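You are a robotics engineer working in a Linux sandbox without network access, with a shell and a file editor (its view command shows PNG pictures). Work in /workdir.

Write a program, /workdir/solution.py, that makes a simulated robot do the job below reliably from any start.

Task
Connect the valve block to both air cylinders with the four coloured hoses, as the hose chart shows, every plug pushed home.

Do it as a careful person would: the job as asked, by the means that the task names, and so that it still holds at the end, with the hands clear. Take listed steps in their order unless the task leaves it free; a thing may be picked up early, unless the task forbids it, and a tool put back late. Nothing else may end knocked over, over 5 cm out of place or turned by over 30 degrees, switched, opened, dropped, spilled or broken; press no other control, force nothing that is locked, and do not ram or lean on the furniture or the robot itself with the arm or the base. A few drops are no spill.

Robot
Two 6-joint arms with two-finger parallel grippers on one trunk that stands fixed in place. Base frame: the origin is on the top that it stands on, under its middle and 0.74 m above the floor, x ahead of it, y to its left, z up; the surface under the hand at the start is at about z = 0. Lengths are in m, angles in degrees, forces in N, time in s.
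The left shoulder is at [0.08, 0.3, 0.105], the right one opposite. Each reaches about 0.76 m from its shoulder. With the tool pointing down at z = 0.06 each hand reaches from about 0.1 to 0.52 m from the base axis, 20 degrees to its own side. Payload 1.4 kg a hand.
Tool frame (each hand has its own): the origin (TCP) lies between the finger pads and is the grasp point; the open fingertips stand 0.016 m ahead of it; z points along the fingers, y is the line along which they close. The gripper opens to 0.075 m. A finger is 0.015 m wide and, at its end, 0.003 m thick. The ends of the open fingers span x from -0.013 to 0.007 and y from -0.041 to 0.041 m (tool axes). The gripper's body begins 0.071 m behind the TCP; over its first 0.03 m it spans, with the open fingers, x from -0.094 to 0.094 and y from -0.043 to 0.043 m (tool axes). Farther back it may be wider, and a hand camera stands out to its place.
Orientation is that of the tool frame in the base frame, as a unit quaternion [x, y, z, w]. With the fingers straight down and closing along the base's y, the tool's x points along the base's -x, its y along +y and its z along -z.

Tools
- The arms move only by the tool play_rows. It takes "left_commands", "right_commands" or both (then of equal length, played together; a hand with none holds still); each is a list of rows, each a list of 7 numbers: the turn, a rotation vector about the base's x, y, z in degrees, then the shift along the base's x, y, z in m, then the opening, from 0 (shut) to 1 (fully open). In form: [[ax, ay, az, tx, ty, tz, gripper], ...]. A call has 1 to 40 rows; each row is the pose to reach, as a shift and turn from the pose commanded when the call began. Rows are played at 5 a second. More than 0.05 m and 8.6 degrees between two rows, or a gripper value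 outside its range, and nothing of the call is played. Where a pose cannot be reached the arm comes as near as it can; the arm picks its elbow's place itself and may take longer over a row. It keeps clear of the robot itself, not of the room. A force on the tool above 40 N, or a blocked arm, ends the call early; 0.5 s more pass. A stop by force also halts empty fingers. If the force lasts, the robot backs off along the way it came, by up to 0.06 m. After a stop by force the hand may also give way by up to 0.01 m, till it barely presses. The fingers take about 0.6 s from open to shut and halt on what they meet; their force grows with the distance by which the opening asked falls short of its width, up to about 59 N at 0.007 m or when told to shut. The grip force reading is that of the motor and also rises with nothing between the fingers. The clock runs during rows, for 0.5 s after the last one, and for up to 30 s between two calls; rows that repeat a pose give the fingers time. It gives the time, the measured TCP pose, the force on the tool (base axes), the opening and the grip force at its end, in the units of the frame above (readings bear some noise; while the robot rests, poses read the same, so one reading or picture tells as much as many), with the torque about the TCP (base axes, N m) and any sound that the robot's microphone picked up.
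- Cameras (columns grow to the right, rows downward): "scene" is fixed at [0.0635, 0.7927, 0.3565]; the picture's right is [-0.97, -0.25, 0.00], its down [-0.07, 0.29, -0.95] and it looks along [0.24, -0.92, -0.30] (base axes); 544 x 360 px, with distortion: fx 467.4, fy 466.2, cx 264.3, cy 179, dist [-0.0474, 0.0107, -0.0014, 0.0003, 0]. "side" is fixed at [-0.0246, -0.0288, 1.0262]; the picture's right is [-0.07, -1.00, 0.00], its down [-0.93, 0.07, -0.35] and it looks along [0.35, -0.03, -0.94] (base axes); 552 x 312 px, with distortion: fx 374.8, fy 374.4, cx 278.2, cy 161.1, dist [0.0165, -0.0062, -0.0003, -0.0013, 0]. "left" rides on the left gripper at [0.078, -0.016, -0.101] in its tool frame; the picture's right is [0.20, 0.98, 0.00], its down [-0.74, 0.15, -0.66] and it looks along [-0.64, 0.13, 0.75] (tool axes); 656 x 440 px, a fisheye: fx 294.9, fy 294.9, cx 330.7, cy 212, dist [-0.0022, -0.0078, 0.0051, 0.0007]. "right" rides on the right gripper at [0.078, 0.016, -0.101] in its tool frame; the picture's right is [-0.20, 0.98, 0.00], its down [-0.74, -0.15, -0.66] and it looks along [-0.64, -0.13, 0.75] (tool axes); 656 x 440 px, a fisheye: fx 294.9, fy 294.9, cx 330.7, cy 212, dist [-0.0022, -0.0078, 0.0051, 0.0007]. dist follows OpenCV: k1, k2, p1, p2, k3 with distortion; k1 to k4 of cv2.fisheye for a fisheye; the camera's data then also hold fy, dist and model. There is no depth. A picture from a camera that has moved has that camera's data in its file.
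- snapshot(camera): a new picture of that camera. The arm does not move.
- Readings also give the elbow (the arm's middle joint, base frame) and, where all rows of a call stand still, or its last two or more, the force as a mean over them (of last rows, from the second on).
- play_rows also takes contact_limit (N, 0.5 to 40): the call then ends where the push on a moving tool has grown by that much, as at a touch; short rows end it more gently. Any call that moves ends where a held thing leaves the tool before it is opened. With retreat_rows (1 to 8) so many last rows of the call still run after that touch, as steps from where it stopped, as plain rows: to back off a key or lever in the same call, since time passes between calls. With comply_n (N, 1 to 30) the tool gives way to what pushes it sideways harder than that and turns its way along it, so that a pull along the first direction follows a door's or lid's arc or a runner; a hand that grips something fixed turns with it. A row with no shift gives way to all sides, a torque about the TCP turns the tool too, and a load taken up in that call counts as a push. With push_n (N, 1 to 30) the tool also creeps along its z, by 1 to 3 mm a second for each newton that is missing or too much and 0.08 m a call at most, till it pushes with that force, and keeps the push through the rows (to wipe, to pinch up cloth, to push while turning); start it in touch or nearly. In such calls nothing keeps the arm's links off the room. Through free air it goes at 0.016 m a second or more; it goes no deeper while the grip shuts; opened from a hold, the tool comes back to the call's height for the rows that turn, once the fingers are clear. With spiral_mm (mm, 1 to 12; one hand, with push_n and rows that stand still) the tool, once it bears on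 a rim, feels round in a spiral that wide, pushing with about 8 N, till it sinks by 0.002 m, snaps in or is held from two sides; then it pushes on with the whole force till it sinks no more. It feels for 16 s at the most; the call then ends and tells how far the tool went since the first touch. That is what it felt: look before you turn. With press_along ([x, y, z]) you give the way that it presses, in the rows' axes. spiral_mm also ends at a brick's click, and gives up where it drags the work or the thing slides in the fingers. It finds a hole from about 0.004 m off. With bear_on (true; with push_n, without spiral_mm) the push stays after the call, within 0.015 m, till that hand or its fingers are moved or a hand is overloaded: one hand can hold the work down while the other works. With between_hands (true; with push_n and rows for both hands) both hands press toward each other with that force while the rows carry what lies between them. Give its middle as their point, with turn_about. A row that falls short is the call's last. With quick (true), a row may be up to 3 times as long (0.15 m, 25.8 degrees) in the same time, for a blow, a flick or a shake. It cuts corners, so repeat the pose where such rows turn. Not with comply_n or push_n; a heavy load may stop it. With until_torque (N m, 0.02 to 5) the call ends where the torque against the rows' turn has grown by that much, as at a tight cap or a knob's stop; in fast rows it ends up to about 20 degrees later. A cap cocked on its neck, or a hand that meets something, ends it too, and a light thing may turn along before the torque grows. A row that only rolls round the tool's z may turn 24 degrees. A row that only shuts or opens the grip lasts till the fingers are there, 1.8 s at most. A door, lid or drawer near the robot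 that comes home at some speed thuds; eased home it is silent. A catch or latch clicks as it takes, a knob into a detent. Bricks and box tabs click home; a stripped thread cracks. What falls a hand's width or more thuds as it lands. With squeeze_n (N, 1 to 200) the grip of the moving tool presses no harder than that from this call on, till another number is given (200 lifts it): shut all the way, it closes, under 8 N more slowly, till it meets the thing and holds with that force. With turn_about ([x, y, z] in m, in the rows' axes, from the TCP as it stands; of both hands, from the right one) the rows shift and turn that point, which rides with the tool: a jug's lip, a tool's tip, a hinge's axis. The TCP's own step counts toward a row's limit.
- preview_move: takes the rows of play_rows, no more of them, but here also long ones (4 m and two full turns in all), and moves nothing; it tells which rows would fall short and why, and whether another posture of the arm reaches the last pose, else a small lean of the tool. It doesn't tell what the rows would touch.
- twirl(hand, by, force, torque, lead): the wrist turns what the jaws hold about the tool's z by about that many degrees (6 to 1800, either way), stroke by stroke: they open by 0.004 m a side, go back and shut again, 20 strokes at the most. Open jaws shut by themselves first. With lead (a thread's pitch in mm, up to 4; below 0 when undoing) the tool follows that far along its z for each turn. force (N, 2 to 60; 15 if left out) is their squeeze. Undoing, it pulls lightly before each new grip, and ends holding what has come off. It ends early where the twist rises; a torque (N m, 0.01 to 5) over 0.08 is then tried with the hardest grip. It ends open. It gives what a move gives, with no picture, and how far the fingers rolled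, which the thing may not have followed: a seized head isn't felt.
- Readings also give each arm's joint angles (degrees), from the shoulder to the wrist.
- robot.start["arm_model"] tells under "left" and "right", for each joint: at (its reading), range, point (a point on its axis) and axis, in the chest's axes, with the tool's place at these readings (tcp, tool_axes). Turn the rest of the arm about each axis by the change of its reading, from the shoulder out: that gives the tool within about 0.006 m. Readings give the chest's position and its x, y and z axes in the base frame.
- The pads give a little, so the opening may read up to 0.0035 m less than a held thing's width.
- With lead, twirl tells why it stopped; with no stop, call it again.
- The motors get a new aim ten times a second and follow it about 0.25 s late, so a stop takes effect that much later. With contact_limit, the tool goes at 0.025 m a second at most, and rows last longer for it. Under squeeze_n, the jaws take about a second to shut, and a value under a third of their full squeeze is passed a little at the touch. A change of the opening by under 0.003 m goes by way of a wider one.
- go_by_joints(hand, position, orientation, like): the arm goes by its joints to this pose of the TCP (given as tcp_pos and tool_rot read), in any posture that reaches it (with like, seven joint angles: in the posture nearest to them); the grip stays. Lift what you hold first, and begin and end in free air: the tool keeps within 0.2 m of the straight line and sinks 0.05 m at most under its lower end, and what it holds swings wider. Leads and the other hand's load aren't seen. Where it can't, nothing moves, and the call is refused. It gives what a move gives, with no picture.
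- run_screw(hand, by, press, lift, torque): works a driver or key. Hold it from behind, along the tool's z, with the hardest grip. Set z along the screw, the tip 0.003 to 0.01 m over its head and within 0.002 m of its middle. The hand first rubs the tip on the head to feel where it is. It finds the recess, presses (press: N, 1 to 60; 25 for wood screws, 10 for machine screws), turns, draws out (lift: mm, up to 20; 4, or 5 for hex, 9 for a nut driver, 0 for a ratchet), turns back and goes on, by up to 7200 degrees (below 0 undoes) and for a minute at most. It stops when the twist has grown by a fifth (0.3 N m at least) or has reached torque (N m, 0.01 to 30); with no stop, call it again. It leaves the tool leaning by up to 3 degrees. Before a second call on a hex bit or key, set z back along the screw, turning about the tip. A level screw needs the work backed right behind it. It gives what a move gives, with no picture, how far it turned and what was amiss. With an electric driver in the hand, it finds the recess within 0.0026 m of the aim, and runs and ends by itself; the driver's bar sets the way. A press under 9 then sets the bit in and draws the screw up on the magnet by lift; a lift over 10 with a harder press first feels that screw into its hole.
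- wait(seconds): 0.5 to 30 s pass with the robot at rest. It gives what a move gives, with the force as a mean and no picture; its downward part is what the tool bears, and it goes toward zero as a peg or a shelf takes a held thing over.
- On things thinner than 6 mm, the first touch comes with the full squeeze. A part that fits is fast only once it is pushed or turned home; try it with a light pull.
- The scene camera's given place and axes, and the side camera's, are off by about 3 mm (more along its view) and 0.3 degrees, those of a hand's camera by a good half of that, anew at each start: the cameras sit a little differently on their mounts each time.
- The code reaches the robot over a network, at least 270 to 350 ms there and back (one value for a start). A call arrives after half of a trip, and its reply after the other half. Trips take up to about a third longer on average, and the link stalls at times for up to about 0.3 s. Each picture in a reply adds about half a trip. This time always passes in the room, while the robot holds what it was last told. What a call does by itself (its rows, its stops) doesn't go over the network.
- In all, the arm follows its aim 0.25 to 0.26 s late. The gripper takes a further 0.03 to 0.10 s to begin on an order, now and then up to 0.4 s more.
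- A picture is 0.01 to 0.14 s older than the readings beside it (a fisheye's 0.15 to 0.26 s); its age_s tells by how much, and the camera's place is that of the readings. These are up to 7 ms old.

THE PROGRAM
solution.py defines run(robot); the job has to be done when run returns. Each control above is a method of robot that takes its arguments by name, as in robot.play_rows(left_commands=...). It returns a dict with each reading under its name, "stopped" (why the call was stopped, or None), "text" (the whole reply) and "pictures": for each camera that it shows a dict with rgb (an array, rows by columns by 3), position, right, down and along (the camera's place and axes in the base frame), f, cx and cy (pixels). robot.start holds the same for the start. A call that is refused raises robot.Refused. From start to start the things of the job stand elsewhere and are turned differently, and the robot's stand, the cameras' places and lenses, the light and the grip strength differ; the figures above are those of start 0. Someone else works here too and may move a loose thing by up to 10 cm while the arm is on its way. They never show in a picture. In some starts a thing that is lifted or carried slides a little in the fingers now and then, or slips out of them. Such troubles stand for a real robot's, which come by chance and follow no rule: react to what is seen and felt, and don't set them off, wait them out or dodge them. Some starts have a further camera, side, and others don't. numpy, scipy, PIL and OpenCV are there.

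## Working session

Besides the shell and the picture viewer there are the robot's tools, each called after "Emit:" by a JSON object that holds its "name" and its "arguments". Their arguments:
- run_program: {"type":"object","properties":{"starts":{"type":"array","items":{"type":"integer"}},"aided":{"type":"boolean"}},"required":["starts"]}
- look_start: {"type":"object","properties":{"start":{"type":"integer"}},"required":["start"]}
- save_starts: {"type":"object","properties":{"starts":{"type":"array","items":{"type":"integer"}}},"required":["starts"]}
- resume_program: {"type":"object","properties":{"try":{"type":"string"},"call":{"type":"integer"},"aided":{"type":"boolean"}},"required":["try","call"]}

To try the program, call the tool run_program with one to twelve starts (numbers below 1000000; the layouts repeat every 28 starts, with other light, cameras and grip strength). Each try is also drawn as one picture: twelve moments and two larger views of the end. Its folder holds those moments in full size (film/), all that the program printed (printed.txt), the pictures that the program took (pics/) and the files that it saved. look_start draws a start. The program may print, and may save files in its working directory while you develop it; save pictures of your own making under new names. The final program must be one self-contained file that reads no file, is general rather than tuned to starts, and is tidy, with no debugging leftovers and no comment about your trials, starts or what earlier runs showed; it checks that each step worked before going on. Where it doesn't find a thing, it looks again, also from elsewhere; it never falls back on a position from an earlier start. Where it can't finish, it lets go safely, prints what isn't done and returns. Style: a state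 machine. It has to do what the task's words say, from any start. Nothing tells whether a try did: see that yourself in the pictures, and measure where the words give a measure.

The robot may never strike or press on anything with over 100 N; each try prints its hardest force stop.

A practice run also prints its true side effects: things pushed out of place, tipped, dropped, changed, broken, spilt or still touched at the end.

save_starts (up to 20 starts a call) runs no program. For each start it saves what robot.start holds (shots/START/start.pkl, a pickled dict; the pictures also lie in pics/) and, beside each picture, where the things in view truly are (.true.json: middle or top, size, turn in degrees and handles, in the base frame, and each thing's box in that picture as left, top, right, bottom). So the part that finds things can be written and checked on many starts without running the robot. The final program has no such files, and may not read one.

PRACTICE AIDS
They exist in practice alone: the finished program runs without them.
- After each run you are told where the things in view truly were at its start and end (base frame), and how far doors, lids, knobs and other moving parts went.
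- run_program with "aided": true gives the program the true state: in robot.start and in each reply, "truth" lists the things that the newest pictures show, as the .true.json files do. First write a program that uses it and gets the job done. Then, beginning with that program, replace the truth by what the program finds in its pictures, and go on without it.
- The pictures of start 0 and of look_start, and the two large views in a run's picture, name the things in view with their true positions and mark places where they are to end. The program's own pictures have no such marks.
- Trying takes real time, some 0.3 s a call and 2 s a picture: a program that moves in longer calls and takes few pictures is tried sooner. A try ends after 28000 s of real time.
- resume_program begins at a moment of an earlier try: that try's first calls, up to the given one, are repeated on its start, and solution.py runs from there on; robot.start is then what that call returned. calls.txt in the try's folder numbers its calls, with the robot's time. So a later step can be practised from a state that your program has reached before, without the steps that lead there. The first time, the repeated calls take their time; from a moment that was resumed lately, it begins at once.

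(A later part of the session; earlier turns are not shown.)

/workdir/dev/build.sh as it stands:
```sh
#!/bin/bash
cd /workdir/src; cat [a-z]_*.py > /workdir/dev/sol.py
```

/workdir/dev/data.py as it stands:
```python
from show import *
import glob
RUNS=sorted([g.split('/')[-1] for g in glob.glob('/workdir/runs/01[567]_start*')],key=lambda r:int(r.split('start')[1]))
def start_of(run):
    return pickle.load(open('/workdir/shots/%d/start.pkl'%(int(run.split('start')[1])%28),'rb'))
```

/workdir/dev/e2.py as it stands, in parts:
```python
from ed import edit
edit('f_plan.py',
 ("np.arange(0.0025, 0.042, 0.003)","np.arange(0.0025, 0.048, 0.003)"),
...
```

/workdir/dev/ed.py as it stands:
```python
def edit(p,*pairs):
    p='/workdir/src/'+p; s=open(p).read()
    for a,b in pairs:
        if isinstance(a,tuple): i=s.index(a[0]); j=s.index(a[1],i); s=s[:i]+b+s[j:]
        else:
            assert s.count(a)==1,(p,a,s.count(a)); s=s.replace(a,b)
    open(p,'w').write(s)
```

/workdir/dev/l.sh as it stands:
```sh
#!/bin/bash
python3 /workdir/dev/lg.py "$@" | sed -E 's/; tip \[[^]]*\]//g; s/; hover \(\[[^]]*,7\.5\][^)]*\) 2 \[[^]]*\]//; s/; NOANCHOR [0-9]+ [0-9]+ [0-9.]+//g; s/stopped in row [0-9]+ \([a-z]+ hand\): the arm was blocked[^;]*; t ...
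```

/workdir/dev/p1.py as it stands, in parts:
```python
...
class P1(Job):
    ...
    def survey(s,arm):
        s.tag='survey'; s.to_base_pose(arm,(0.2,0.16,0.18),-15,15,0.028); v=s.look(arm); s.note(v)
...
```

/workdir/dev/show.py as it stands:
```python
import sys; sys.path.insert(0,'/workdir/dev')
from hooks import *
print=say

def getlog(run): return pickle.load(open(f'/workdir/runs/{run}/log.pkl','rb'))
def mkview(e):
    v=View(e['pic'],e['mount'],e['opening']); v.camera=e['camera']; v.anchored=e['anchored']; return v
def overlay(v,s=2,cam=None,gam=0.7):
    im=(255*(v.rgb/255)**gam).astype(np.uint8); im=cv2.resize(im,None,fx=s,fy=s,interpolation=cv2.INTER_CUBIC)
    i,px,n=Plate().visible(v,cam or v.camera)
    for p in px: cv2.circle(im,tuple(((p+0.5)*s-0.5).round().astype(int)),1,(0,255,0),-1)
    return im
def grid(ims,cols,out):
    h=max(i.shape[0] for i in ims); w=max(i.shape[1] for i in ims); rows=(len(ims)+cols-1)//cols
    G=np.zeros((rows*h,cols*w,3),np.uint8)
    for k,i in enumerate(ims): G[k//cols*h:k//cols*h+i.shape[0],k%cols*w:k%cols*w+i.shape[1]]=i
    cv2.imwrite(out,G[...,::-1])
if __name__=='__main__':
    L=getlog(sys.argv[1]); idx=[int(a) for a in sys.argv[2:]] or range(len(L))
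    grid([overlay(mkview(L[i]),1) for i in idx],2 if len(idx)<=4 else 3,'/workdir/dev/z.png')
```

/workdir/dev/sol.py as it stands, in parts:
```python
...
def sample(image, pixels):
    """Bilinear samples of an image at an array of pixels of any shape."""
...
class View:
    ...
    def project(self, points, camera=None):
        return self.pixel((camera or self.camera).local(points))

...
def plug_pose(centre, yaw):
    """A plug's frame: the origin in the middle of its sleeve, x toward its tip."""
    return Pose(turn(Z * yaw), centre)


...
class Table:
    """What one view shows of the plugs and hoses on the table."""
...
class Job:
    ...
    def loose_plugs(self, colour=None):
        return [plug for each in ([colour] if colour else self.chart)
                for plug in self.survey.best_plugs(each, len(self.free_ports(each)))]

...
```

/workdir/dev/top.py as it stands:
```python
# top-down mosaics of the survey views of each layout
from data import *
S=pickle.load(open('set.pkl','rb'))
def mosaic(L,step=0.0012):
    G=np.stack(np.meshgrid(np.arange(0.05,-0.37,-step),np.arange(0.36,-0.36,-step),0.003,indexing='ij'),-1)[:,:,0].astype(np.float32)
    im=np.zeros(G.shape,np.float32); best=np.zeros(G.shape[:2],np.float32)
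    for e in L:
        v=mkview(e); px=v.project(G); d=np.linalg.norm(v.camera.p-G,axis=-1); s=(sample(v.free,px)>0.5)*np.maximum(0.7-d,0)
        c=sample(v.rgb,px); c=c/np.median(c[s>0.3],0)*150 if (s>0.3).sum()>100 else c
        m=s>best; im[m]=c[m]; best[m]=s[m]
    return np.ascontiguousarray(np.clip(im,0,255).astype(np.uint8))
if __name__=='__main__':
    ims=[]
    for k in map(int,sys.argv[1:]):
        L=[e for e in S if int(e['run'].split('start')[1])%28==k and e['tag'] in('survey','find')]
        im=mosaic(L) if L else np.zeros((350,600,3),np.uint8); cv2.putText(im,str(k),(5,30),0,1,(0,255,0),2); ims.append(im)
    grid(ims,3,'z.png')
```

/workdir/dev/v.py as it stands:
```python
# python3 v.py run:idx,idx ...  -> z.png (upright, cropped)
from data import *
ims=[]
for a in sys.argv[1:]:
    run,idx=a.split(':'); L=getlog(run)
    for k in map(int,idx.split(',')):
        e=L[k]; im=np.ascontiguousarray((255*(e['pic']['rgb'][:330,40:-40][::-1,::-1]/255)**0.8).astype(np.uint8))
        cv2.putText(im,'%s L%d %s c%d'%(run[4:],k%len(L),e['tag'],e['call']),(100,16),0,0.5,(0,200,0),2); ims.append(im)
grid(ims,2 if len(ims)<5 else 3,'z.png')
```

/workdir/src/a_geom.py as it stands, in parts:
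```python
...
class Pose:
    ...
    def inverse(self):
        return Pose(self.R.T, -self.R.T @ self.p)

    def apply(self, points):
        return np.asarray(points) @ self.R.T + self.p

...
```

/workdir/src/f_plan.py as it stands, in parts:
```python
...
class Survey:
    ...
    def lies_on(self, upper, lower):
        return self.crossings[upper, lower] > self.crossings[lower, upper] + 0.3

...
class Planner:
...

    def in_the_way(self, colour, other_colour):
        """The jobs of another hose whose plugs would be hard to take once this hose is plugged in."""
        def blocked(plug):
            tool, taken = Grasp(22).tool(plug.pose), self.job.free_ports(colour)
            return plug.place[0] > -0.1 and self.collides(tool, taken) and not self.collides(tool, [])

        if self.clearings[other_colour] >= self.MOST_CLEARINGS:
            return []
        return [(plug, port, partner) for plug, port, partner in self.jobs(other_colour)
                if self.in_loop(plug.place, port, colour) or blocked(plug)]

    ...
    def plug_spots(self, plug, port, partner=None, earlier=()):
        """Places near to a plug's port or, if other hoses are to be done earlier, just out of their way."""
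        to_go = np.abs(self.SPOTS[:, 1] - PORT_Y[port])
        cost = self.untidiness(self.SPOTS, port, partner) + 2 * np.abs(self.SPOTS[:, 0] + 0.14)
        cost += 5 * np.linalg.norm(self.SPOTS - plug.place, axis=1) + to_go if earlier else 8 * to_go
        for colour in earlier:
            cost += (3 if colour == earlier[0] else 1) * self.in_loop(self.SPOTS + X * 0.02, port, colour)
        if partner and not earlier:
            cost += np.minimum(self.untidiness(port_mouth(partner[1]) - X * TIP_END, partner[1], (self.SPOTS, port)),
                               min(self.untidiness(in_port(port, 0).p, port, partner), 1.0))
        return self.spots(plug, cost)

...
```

View /workdir/dev/z.png

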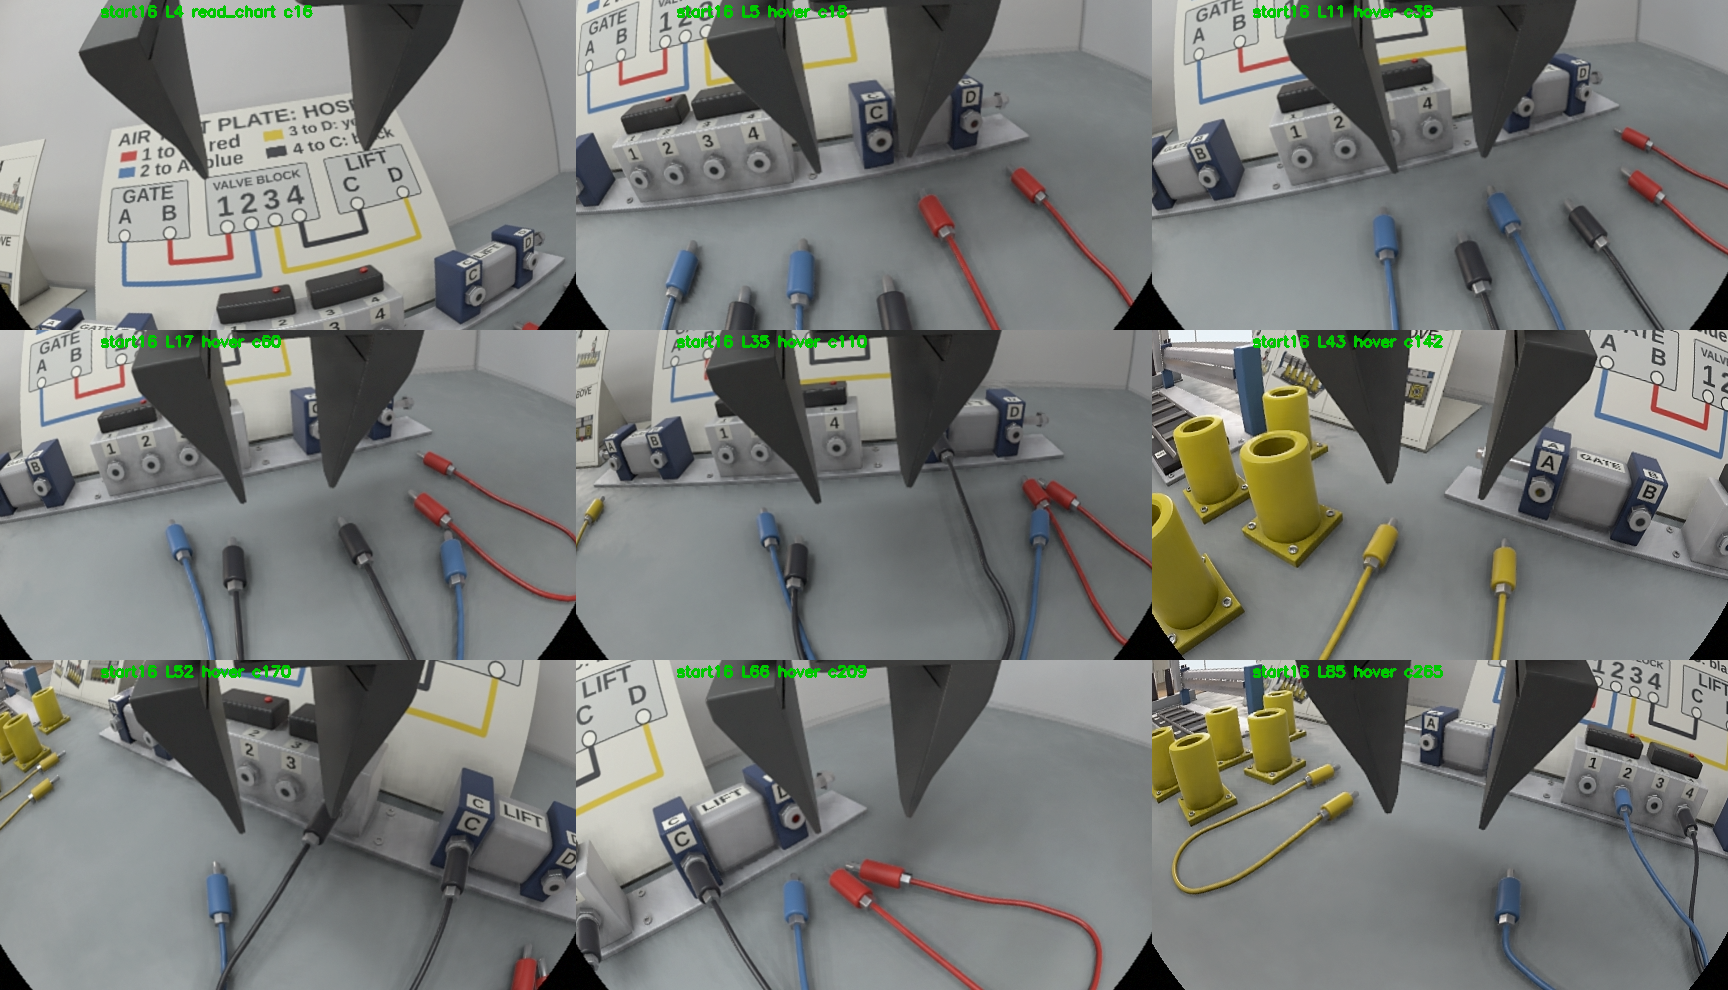

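```bash
cd /workdir/dev; grep "PLUGS" ../runs/037_start16/dbg.txt | sed -n 9,16p | cut -c1-300; python3 v.py 037_start16:94,95,100,101,114,123,125,126,131
```

```text
PLUGS C42 red(-58,-224,-4|0.69) red(-61,-245,17|0.81) yel(-81,306,-3|0.99) yel(-112,248,0|1.00) blu(-134,91,16|0.93) {('black', 'blue'): 2.6, ('blue', 'red'): 0.3, ('blue', 'black'): 1.5, ('black', 'red'): 0.4} {'blue': [0.5]}
PLUGS C42A red(-58,-224,-4|0.69) red(-61,-245,17|0.81) yel(-80,307,-5|0.69) yel(-112,248,0|1.00) {('black', 'blue'): 2.6, ('blue', 'black'): 2.2, ('black', 'red'): 0.4} {'red': [3.4, 5.4, 8.7, 14.0]}
PLUGS C42A red(-109,45,24|0.92) red(-111,-164,-34|0.86) yel(-80,307,-5|0.69) yel(-113,253,-4|0.88) {('black', 'blue'): 2.6, ('blue', 'black'): 3.2, ('black', 'red'): 0.4} {'red': [2.2, 2.7, 2.8, 3.4]}
PLUGS C42A red(-149,141,21|1.00) red(-130,-64,-41|0.69) yel(-80,308,-7|0.97) yel(-113,250,0|0.98) {('black', 'blue'): 2.6, ('blue', 'black'): 6.2, ('black', 'red'): 0.4} {'red': [0.5, 0.8]}
PLUGS C42AB red(-130,-63,-40|0.65) yel(-81,308,-6|0.97) yel(-112,251,0|0.91) {('black', 'blue'): 2.6, ('red', 'blue'): 2.0, ('blue', 'black'): 8.2, ('black', 'red'): 0.4} {'red': [0.7]}
PLUGS C42AB red(-64,2,-24|0.75) yel(-79,308,-6|0.97) yel(-113,250,-1|0.97) {('black', 'blue'): 3.6, ('red', 'blue'): 2.8, ('blue', 'black'): 8.2, ('black', 'red'): 0.4} {'red': [1.2, 4.2]}
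PLUGS C42AB red(-60,1,-22|0.89) yel(-79,308,-6|0.97) yel(-113,250,-1|0.97) {('black', 'blue'): 4.6, ('red', 'blue'): 3.8, ('blue', 'black'): 8.2, ('black', 'red'): 1.4} {'red': [5.3]}
PLUGS C42AB red(-155,79,-41|0.78) yel(-79,308,-6|0.98) yel(-112,250,-4|0.98) {('black', 'blue'): 7.6, ('red', 'blue'): 7.1, ('blue', 'black'): 10.2, ('black', 'red'): 3.4} {'red': [0.4]}
```

View /workdir/dev/z.png

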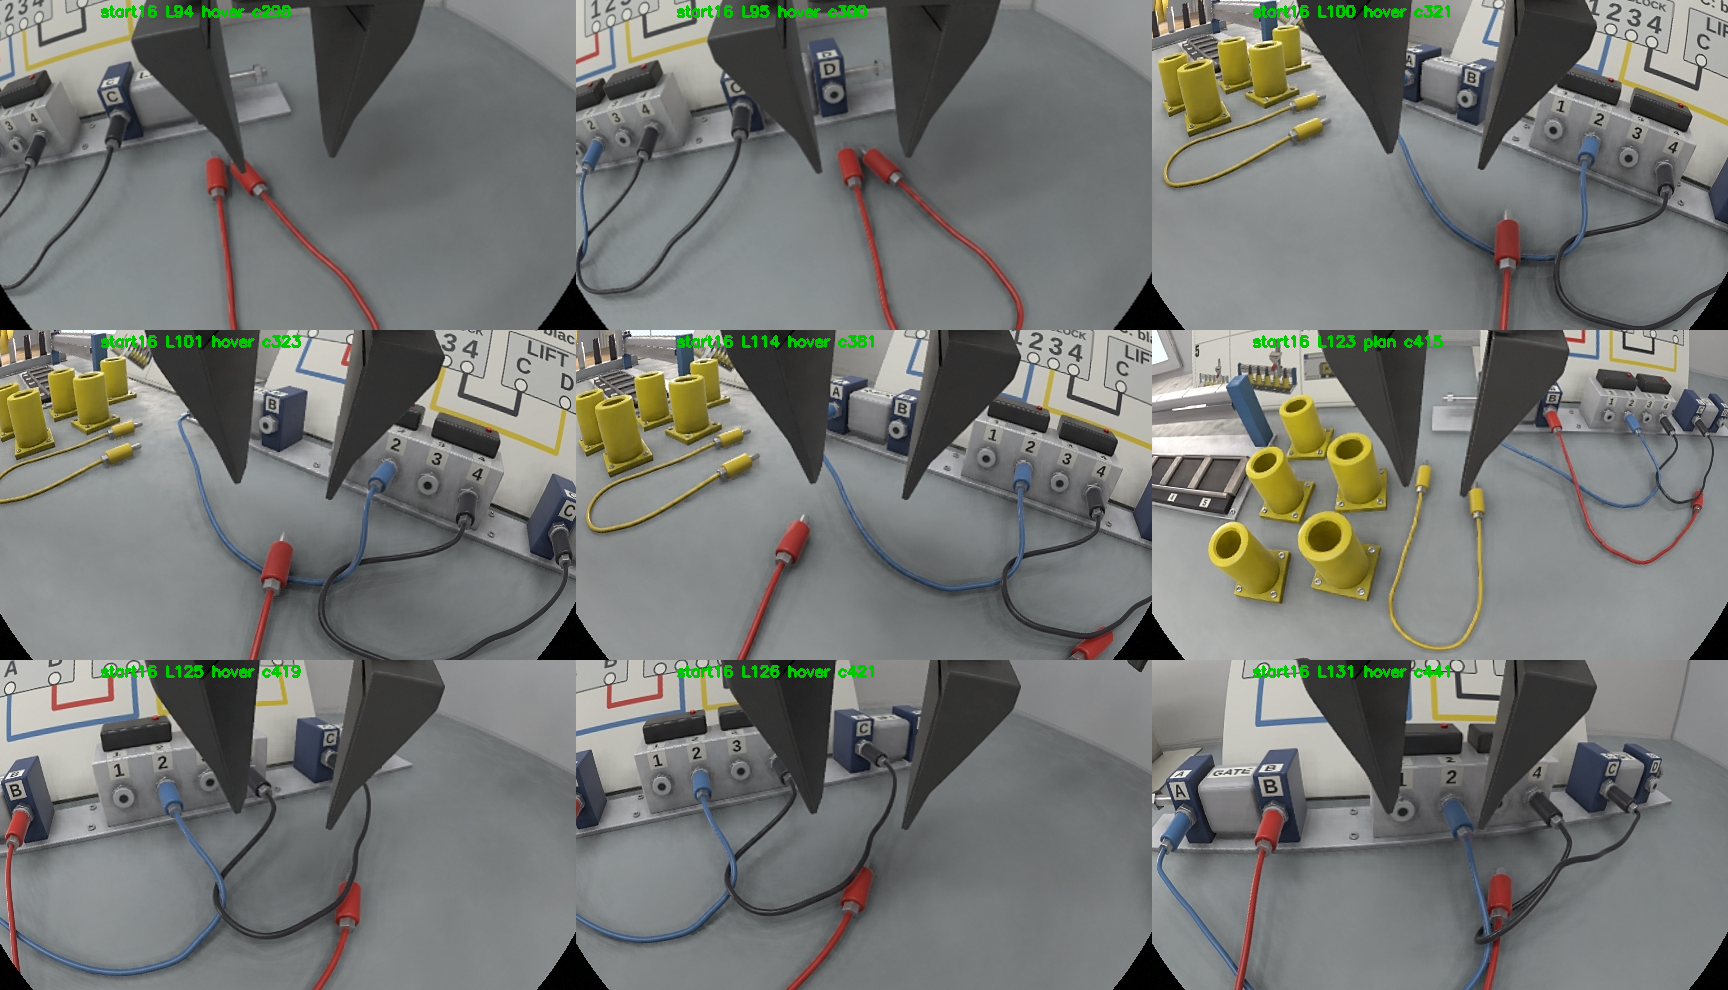

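```bash
cd /workdir/dev; W=200 bash l.sh 037_start2022 037_start2026 037_start21 037_start4 037_start8; python3 top.py 1 6 11 16 21 25 4 22 24
```

```text
== 037_start2022
start
right red(-82,-173,8|0.90) 22/6/0 -> ([-160,-200],0) L5
right bla(-89,-120,-25|0.93) 22/6/0 -> C L11
right bla(-50,-49,0|0.85) 22/6/0 -> 4 L21
right yel(-76,73,-15|0.88) 22/6/0 -> ([-140,0],0) L29
left yel(-54,147,3|0.78) 22/6/0 -> ([-140,220],0) L35
left blu(-84,111,-5|0.89) 22/6/0 -> A L41
left yel(-121,27,-56|0.97) 22/6/0 -> ([-110,-30],0) L51; down [0.1,0.8,3.6]
left blu(-192,-22,-98|0.99) 22/6/0 -> 2 L57; down [0.5,-0.1,2.1]
left yel(-133,219,49|0.96) 22/6/0 -> 3 L66
right yel(-69,-60,9|0.78) 22/6/0 -> D L76; down [2.6,0.7,1.7]
right red(-159,-201,18|0.80) 6/6/0 -> ([-140,-20],0) L84
right red(-119,-219,-37|0.93) 22/6/0 -> ([-180,-60],0) L90
left red(-144,-17,-11|0.91) 22/6/0 -> B L96
left red(-159,-39,-73|0.94) 22/6/0 -> 1 L106
== 037_start2026
start
left bla(-139,-24,-13|0.83) 22/6/0 -> C L15
left bla(-115,45,58|0.83) 22/6/0 -> 4 L33
left yel(-155,142,17|0.82) 10/-8/0 -> ([-140,-70],0) L41
left yel(-193,192,50|0.77) 22/6/0 -> 3 L47; down [0.4,0.9,3.2]; slipped 0.0; EXC lift Lost
left yel(-207,177,49|0.80) 17/6/0 -> 3 L53
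left yel(-143,-65,-31|0.99) 22/6/0 -> D L63; down [0.1,-0.4,3.6]; first fit 0.65 [-1.5,0.6,15.6] -5.3
left blu(-40,138,72|0.99) 22/6/0 -> 2 L72; held 0.66 [-10.9,-1.6,-1.6,0.2,-2.5,0.4]; push 14 13.5 False; ## 252 624.4 stopped in row 4 (left hand): the arm was blocked (hand on som; slipped 13.7; EXC 
left blu(-29,92,5|0.99) 27/6/0 -> A L86; pull 7.3
left red(-110,-231,38|0.92) 10/-8/0 -> ([-140,-20],0) L94; down [0.8,1.0,2.8]
left red(-126,-218,-39|0.97) 22/6/0 -> ([-210,-70],0) L100
left red(-152,-15,-11|0.95) 22/6/0 -> B L106
left red(-195,-65,-89|0.87) 22/6/0 -> 1 L116
== 037_start21
start
right bla(-73,10,9|0.77) 22/6/0 -> ([-110,-20],0) L5
left yel(-138,185,-15|0.85) 22/6/0 -> ([-180,160],0) L11
left blu(-172,1,30|0.99) 22/6/0 -> A L17
left bla(-34,-8,-58|0.53) 22/6/0 -> ([-170,-40],0) L27
left blu(-123,1,-70|0.99) 22/6/0 -> 2 L33
left red(-197,-115,-61|0.90) 22/6/0 -> 1 L41; down [2.2,-0.1,1.8]; held 0.93 [-6.3,-1.0,-0.9,-0.0,-1.1,0.8]; push 14 16.4 False; push 18 18.6 False; push 22 20.1 False; port 1 0.97 10.2; pull 6.8
left red(-113,133,29|0.88) 22/6/0 -> B L54
right bla(-156,-47,-39|0.94) 22/6/0 -> C L62
right bla(-90,-55,79|0.79) 22/6/0 -> 4 L72
left yel(-174,156,-26|0.91) 6/6/0 -> ([-140,-30],0) L80
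right yel(-155,182,47|0.99) 22/6/0 -> 3 L86; down [-0.1,-1.1,2.3]
right yel(-95,-93,-40|0.73) 22/6/0 -> D L99; changed True; EXC hover Lost
right yel*(-95,-91,-32|0.74) 10/42/0 -> ([-140,-220],0) L101; hover ([-96.9,-91.5,7.5] -29.41 0.78) 1 [0.0,0.0,0.0]; grip 2.9; held back [12.6,-10.3,-3.0]; EXC lift Lost
right yel(-98,-97,-30|0.91) 17/6/0 -> D L108; changed True; EXC hover Lost
right yel(-98,-98,-30|0.97) 27/6/0 -> D L110; changed True; EXC hover Lost
TUG left yel(-165,-54,-40|0.86) z7 10 -> ([-230,-160],-40) L122; hover ([-166.0,-54.0,7.5] -40.00 0.83) 1 [0.0,0.0,0.0]; grip 2.2
right yel(-161,-204,-58|0.89) 22/6/0 -> D L129; held 0.75 [-0.1,-0.0,0.0,0.4,0.1,1.8]
== 037_start4
start
left blu(-61,139,-8|0.92) 22/6/0 -> A L5
left blu(-76,62,-36|0.69) 22/6/0 -> 2 L16
left yel(-172,145,14|0.92) 10/-8/0 -> ([-140,170],0) L24; hover None; EXC hover Lost
left yel(-125,107,10|0.99) 10/-8/0 -> ([-150,30],0) L27
left red(-140,-90,12|0.90) 22/6/0 -> B L33
left red(-151,-91,-85|0.93) 22/6/0 -> 1 L43
left bla(-67,-83,-21|0.83) 22/6/0 -> C L51
left bla(-68,-8,24|0.91) 22/6/0 -> 4 L60
left yel(-147,34,-9|1.00) 22/6/0 -> ([-230,-70],0) L68
left yel(-228,139,35|0.95) 22/6/0 -> 3 L74
left yel(-219,-100,-88|0.99) 22/6/0 -> D L85; first fit 0.66 [-2.7,0.3,13.6] 1.9
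== 037_start8
start
right yel(-162,67,15|0.99) 22/6/0 -> ([-160,-150],0) L5
right yel(-204,133,63|0.80) 22/6/0 -> 3 L11
right yel(-158,-149,-51|1.00) 22/6/0 -> D L22
left blu(-75,92,-8|0.94) 22/6/0 -> A L30
left blu(-92,23,-53|0.88) 22/6/0 -> 2 L42
right red(-196,-62,1|0.98) 22/6/0 -> ([-180,120],0) L54
left red(-223,-130,-62|0.92) 22/6/0 -> 1 L60; down [-0.1,0.5,2.9]
right red(-174,150,68|0.94) 22/6/0 -> ([-230,120],0) L76
left red(-230,131,40|0.89) 10/-8/0 -> ([-180,160],0) L82; down [-1.0,2.6,1.5]
left red(-177,166,20|0.91) 22/6/0 -> B L90
left bla(-125,-24,-15|0.75) 22/6/0 -> 4 L98
right bla*(-135,-122,-40|0.46) 22/6/0 -> C L117; down [1.6,0.7,2.7]; first fit 0.54 [2.1,0.4,13.4] -0.5
```

View /workdir/dev/z.png

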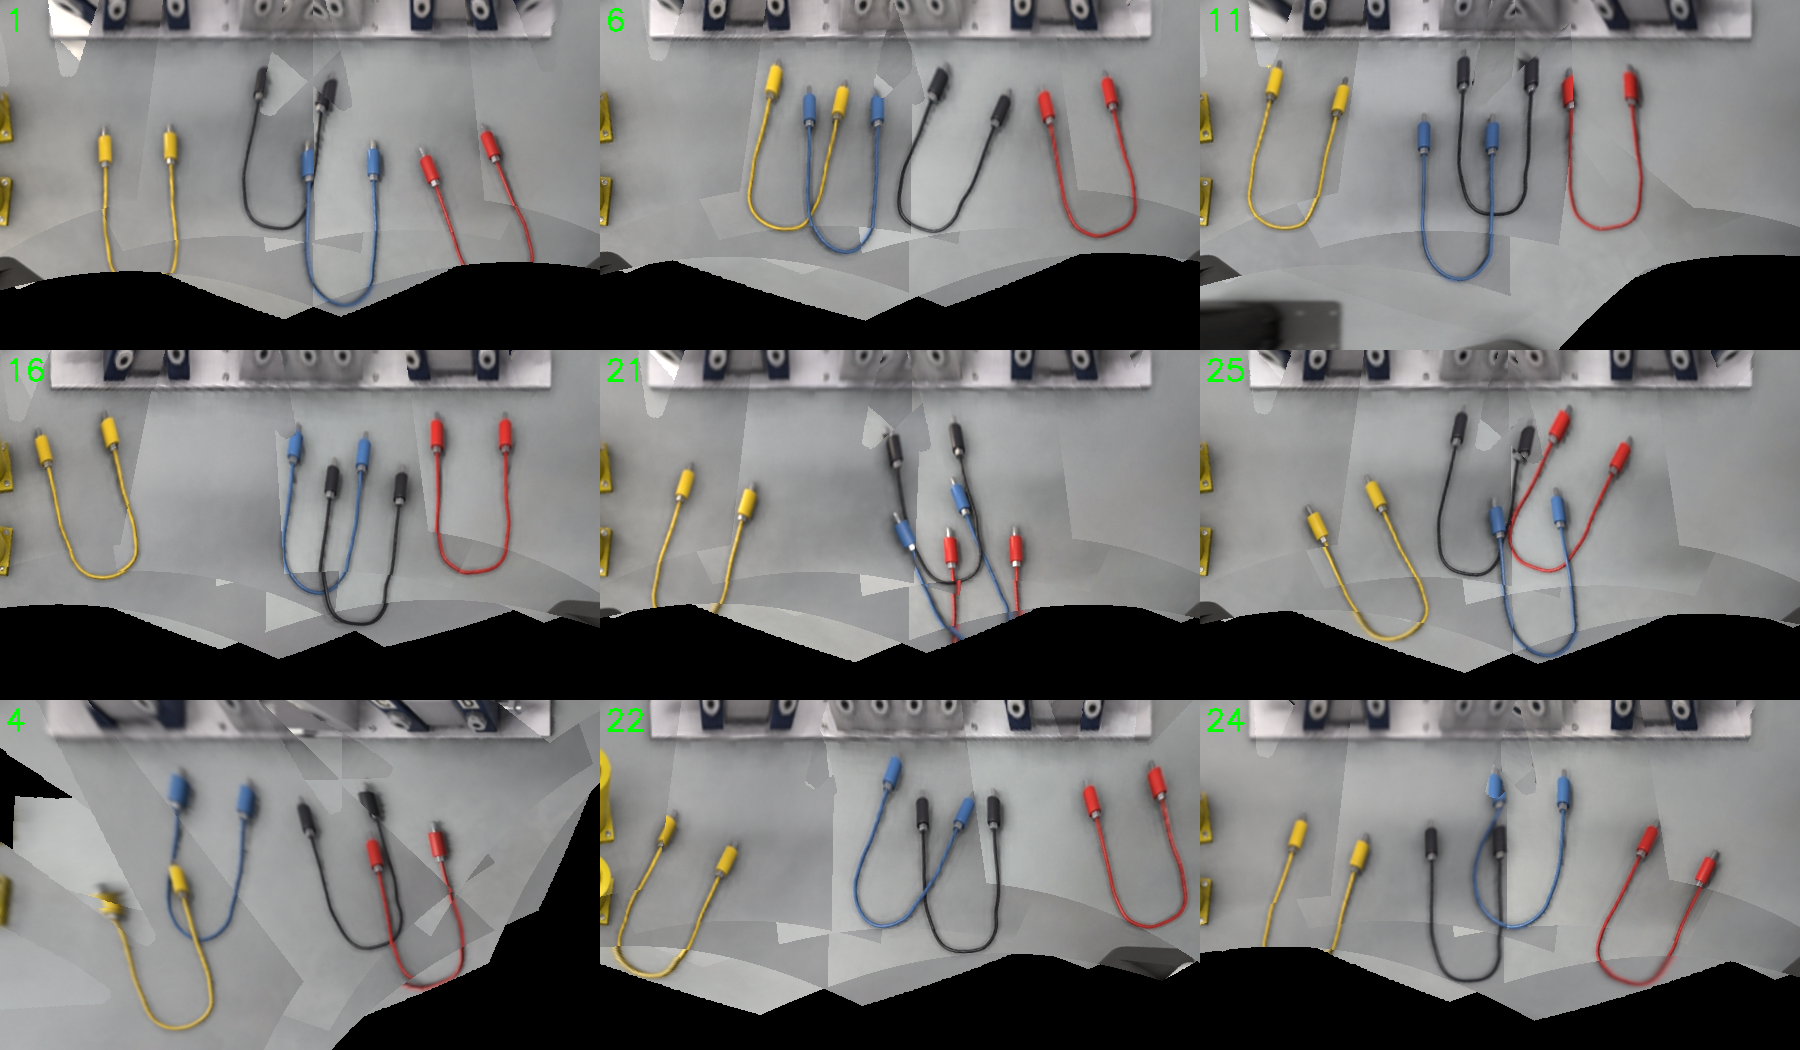

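```bash
cd /workdir/dev; python3 v.py 037_start16:127,128,129,130 037_start21:99,100,103,104,108
```

```text
(no output)
```

View /workdir/dev/z.png

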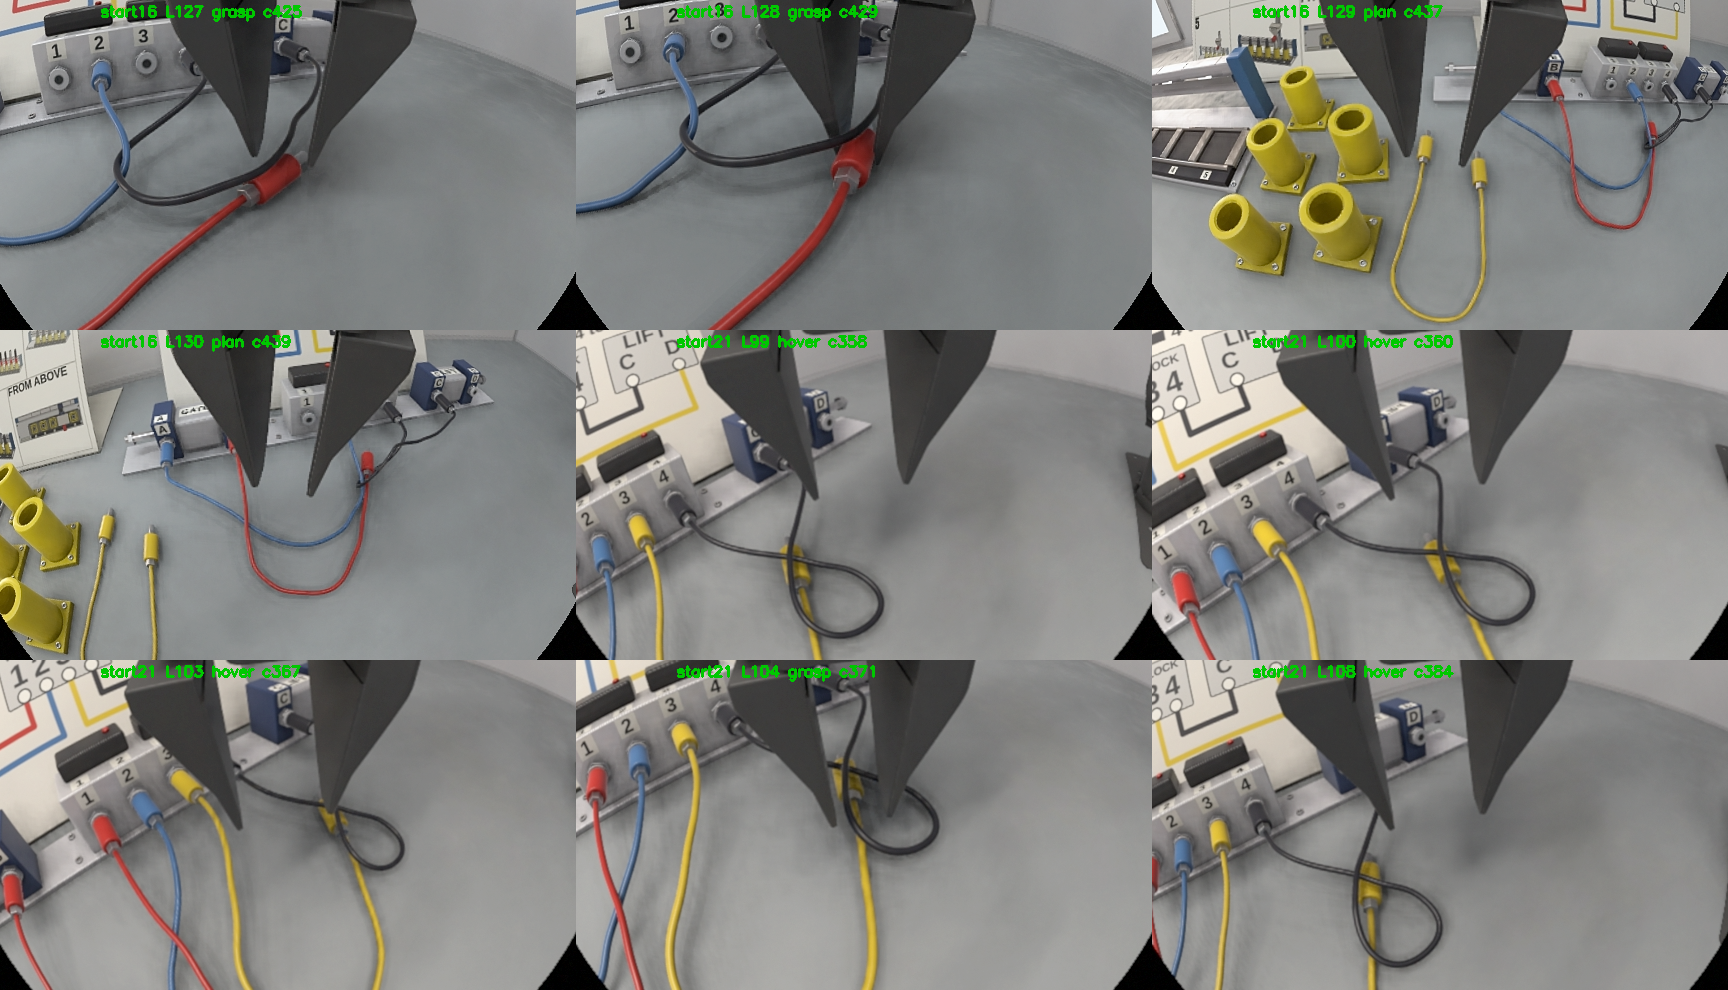

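```bash
cd /workdir/dev; cat > e4.py <<'EOF'
from ed import edit
edit('f_plan.py',('''    def in_the_way(self''','''    def links(self, plug, places):
        """Whether a plug, on its way to these places, passes over a hose that lies on its own."""
        ys = [other.place[1] for other in self.job.loose_plugs() if self.survey.lies_on(other.colour, plug.colour)]
        return ((plug.place[1:2] - ys) * (places[:, 1:2] - ys) < 0).any(1)

    def in_the_way(self'''),
('''        cost += 5 * np.linalg.norm(self.SPOTS - plug.place, axis=1) + to_go if earlier else 8 * to_go
''','''        cost += 5 * np.linalg.norm(self.SPOTS - plug.place, axis=1) + to_go if earlier else 8 * to_go
        cost += 2 * self.links(plug, self.SPOTS)
'''))
EOF
python3 e4.py; bash build.sh; python3 offplan.py 1 6 11 16 21 25 24 26 5 12
```

```text
1: red(-15,-15) red(-12,-22) blu(-15,0) blu(-14,-8) yel(-13,23) yel(-12,15) bla(-5,4) bla(-6,-3){'blu>bla'}
   [1.0]r:bla!(4>-16,4) [1.0]l:yel!(15>-17,18) [1.9]l:blu(0>-11,19) [0.2]l2 [0.2]lA [0.9]r:red!(-15>-12,-18) [0.2]rC [0.2]r4 [2.5]r:red(-18>-14,6) [1.8]r:red(-22>-14,1) [0.2]lB [0.2]l1 [1.8]l:yel(18>-14,-6) [1.8]l:yel(23>-14,-1) [0.2]rD [0.2]r3 31s
6: red(-7,-17) red(-6,-25) blu(-8,10) blu(-8,3) yel(-5,15) yel(-7,7) bla(-5,-4) bla(-8,-12){'blu>yel'}
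   [1.1]r:red!(-17>-14,-17) [0.3]rC [0.4]r4 [1.1]l:yel!(15>-17,18) [2.0]l:yel!(7>-17,6) [0.2]l2 [0.2]lA [0.7]l:yel!(6>-15,2) [3.2]r:red(-17>-11,4) [1.5]r:red(-25>-11,-1) [0.2]lB [0.2]l1 [2.4]l:yel(2>-16,-11) [0.2]l3 [0.2]rD 23s
11: red(-6,-8) red(-5,-15) blu(-11,9) blu(-11,1) yel(-5,27) yel(-7,19) bla(-4,4) bla(-4,-3){'blu>bla'}
   [1.4]l:yel!(19>-16,20) [1.8]l:bla!(4>-16,3) [0.2]l2 [0.2]lA [0.8]lB [0.2]r1 [0.1]rC [0.2]r4 [2.8]l:yel(20>-12,-1) [1.7]l:yel(27>-14,4) [0.2]rD [0.2]r3 17s
16: red(-5,-16) red(-5,-24) blu(-7,0) blu(-7,-7) yel(-7,30) yel(-5,23) bla(-10,-3) bla(-12,-11){'bla>blu'}
   [1.3]r:red!(-16>-11,-20) [1.5]r:blu!(-7>-21,-6) [0.2]rC [0.2]r4 [1.0]l:yel!(23>-11,25) [1.6]l:blu(0>-15,22) [0.2]l2 [0.2]lA [2.6]r:red(-20>-14,3) [1.5]r:red(-24>-14,-2) [0.2]lB [0.2]l1 [2.6]l:yel(25>-14,3) [3.1]l:yel(30>-11,7) [0.9]rD [0.2]r3 27s
21: red(-19,-6) red(-19,-13) blu(-17,0) blu(-13,-7) yel(-11,25) yel(-13,18) bla(-7,0) bla(-6,-6){'blu>bla', 'red>bla'}
   [0.6]r:bla!(0>-12,0) [1.1]l:yel!(18>-18,16) [1.3]lA [0.2]l2 [1.8]lB [0.2]l1 [0.2]rC [0.2]r4 [2.9]l:yel(16>-14,-3) [1.7]l:yel(25>-14,2) [0.2]rD [0.2]r3 24s
25: red(-4,-7) red(-8,-14) blu(-15,0) blu(-14,-7) yel(-16,22) yel(-12,14) bla(-4,4) bla(-6,-2){'blu>red', 'blu>bla', 'bla>red'}
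   [1.0]r:bla!(4>-17,6) [1.0]l:yel!(14>-18,16) [1.6]lA [0.2]l2 [0.8]r:red!(-14>-11,-18) [0.9]r:red!(-7>-15,-3) [0.2]rC [0.2]r4 [2.0]lB [0.2]l1 [1.7]l:yel(16>-15,-7) [0.2]l3 [0.2]rD 32s
24: red(-12,-17) red(-15,-24) blu(-6,0) blu(-6,-7) yel(-11,24) yel(-14,16) bla(-12,8) bla(-12,0){'blu>bla'}
   [0.7]r:bla!(8>-17,6) [0.9]l:yel!(16>-18,16) [0.7]lA [0.1]l2 [0.2]rC [0.2]r4 [2.7]r:red(-17>-14,4) [1.5]r:red(-24>-14,-1) [0.2]lB [0.2]l1 [2.3]l:yel(16>-13,-6) [1.6]l:yel(23>-14,-1) [0.2]rD [0.2]r3 23s
26: red(-14,-18) red(-10,-25) blu(-12,1) blu(-15,-6) yel(-10,26) yel(-11,18) bla(-9,-4) bla(-13,-11){'blu>bla'}
   [1.6]l:yel!(18>-16,20) [1.4]lA [0.4]l2 [0.2]l4 [0.3]rC [1.0]r:red!(-18>-18,-17) [2.6]l:yel(20>-12,-3) [1.7]l:yel(26>-14,2) [0.2]rD [0.2]r3 [2.8]r:red(-17>-14,3) [1.5]r:red(-25>-14,-2) [0.2]lB [0.2]l1 33s
5: red(-16,-15) red(-20,-22) blu(-10,9) blu(-10,1) yel(-5,24) yel(-8,17) bla(-11,-4) bla(-9,-11){'red>bla'}
   [1.2]l:yel!(24>-13,23) [1.6]l:yel!(17>-18,16) [0.7]lA [0.7]l2 [3.1]l:red(-15>-15,6) [2.3]r:red(-22>-19,1) [0.2]lB [3.6]l:red(1>-11,5) [0.2]l1 [0.2]l4 [0.2]rC [1.8]l:yel(16>-14,-6) [0.4]l3 [0.2]rD 19s
12: red(-7,-21) red(-9,-28) blu(-10,8) blu(-5,2) yel(-17,21) yel(-12,15) bla(-6,-3) bla(-10,-10){'bla>blu'}
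   [0.3]rC [0.3]l4 [0.9]l:red!(-21>-13,-23) [1.6]l:yel(15>-14,-7) [0.2]l2 [0.2]lA [2.9]l:yel(21>-14,-2) [0.2]l3 [0.2]rD [2.6]r:red(-23>-11,0) [1.5]r:red(-28>-14,-5) [0.2]lB [0.2]l1 25s
```

```bash
cd /workdir/dev; cat > cv1.py <<'EOF'
from data import *
import glob,os
from multiprocessing import Pool
def one(run):
    try: L=getlog(run)
    except Exception: return []
    out=[]
    for k,e in enumerate(L[:-1]):
        if e['tag']!='grasp' or e['opening']>0.016 or e['opening']<0.011: continue
        v=mkview(e); c=e['colour']; t=Table(v,())
        n=L[k+1]
        held=n['held'] if n['tag']=='align' else None
        if held is None:
            tool=v.camera@e['mount'].inverse(); pose=plug_pose(np.r_[(tool.p+0.006*np.r_[-tool.R[:2,0]/np.linalg.norm(tool.R[:2,0]),0])[:2],0.0085],np.arctan2(-tool.R[0,1],tool.R[1,1]))
        else: pose=v.camera@held
        pts=pose.apply([[x,y,0.006] for x in np.linspace(-0.013,0.013,14) for y in np.linspace(-0.004,0.004,5)])
        px=v.project(pts); fr=sample((1-v.fingers).astype(np.float32),px)>0.5
        o=np.array([sample(t.plain[x],px)*(x!=c) for x in COLOURS])
        out.append((float(((o.max(0)>0.5)&fr).mean()),run,k,c,held is not None,COLOURS[o.sum(1).argmax()]))
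    return out
if __name__=='__main__':
    runs=[os.path.basename(d) for p in('032','033','034','037') for d in sorted(glob.glob('/workdir/runs/%s_*'%p))]
    with Pool(2) as p: R=sum(p.map(one,runs),[])
    R.sort(reverse=True); say(len(R)); [say(r) for r in R[:32]]
EOF
python3 cv1.py
```

```text
475
(0.3, '037_start16', 128, 'red', False, 'black')
(0.24285714285714285, '034_start174', 137, 'blue', False, 'black')
(0.21428571428571427, '034_start169', 95, 'blue', True, 'black')
(0.15714285714285714, '032_start120', 76, 'yellow', False, 'black')
(0.14285714285714285, '033_start144', 43, 'red', False, 'black')
(0.14285714285714285, '033_start139', 76, 'yellow', False, 'black')
(0.11428571428571428, '037_start2026', 89, 'blue', True, 'black')
(0.08571428571428572, '037_start1', 41, 'blue', True, 'black')
(0.08571428571428572, '032_start122', 54, 'blue', True, 'black')
(0.07142857142857142, '037_start16', 159, 'red', True, 'blue')
(0.07142857142857142, '033_start152', 108, 'red', False, 'black')
(0.05714285714285714, '034_start189', 129, 'blue', False, 'black')
(0.05714285714285714, '033_start139', 43, 'blue', True, 'black')
(0.05714285714285714, '032_start122', 46, 'blue', True, 'black')
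(0.05714285714285714, '032_start121', 47, 'blue', True, 'black')
(0.04285714285714286, '037_start25', 113, 'black', False, 'blue')
(0.04285714285714286, '037_start25', 26, 'blue', True, 'black')
(0.04285714285714286, '037_start21', 20, 'blue', True, 'black')
(0.04285714285714286, '037_start16', 88, 'blue', True, 'black')
(0.04285714285714286, '034_start183', 20, 'blue', True, 'black')
(0.04285714285714286, '034_start178', 58, 'blue', True, 'black')
(0.04285714285714286, '033_start152', 37, 'yellow', False, 'black')
(0.04285714285714286, '033_start148', 40, 'blue', True, 'black')
(0.04285714285714286, '032_start136', 100, 'yellow', False, 'black')
(0.02857142857142857, '037_start2026', 97, 'red', False, 'black')
(0.02857142857142857, '037_start16', 55, 'blue', False, 'black')
(0.02857142857142857, '034_start206', 50, 'blue', True, 'black')
(0.02857142857142857, '034_start169', 73, 'blue', False, 'black')
(0.02857142857142857, '033_start152', 43, 'blue', True, 'black')
(0.02857142857142857, '033_start144', 49, 'red', False, 'black')
(0.02857142857142857, '033_start139', 32, 'blue', True, 'black')
(0.02857142857142857, '032_start137', 20, 'blue', True, 'black')
```

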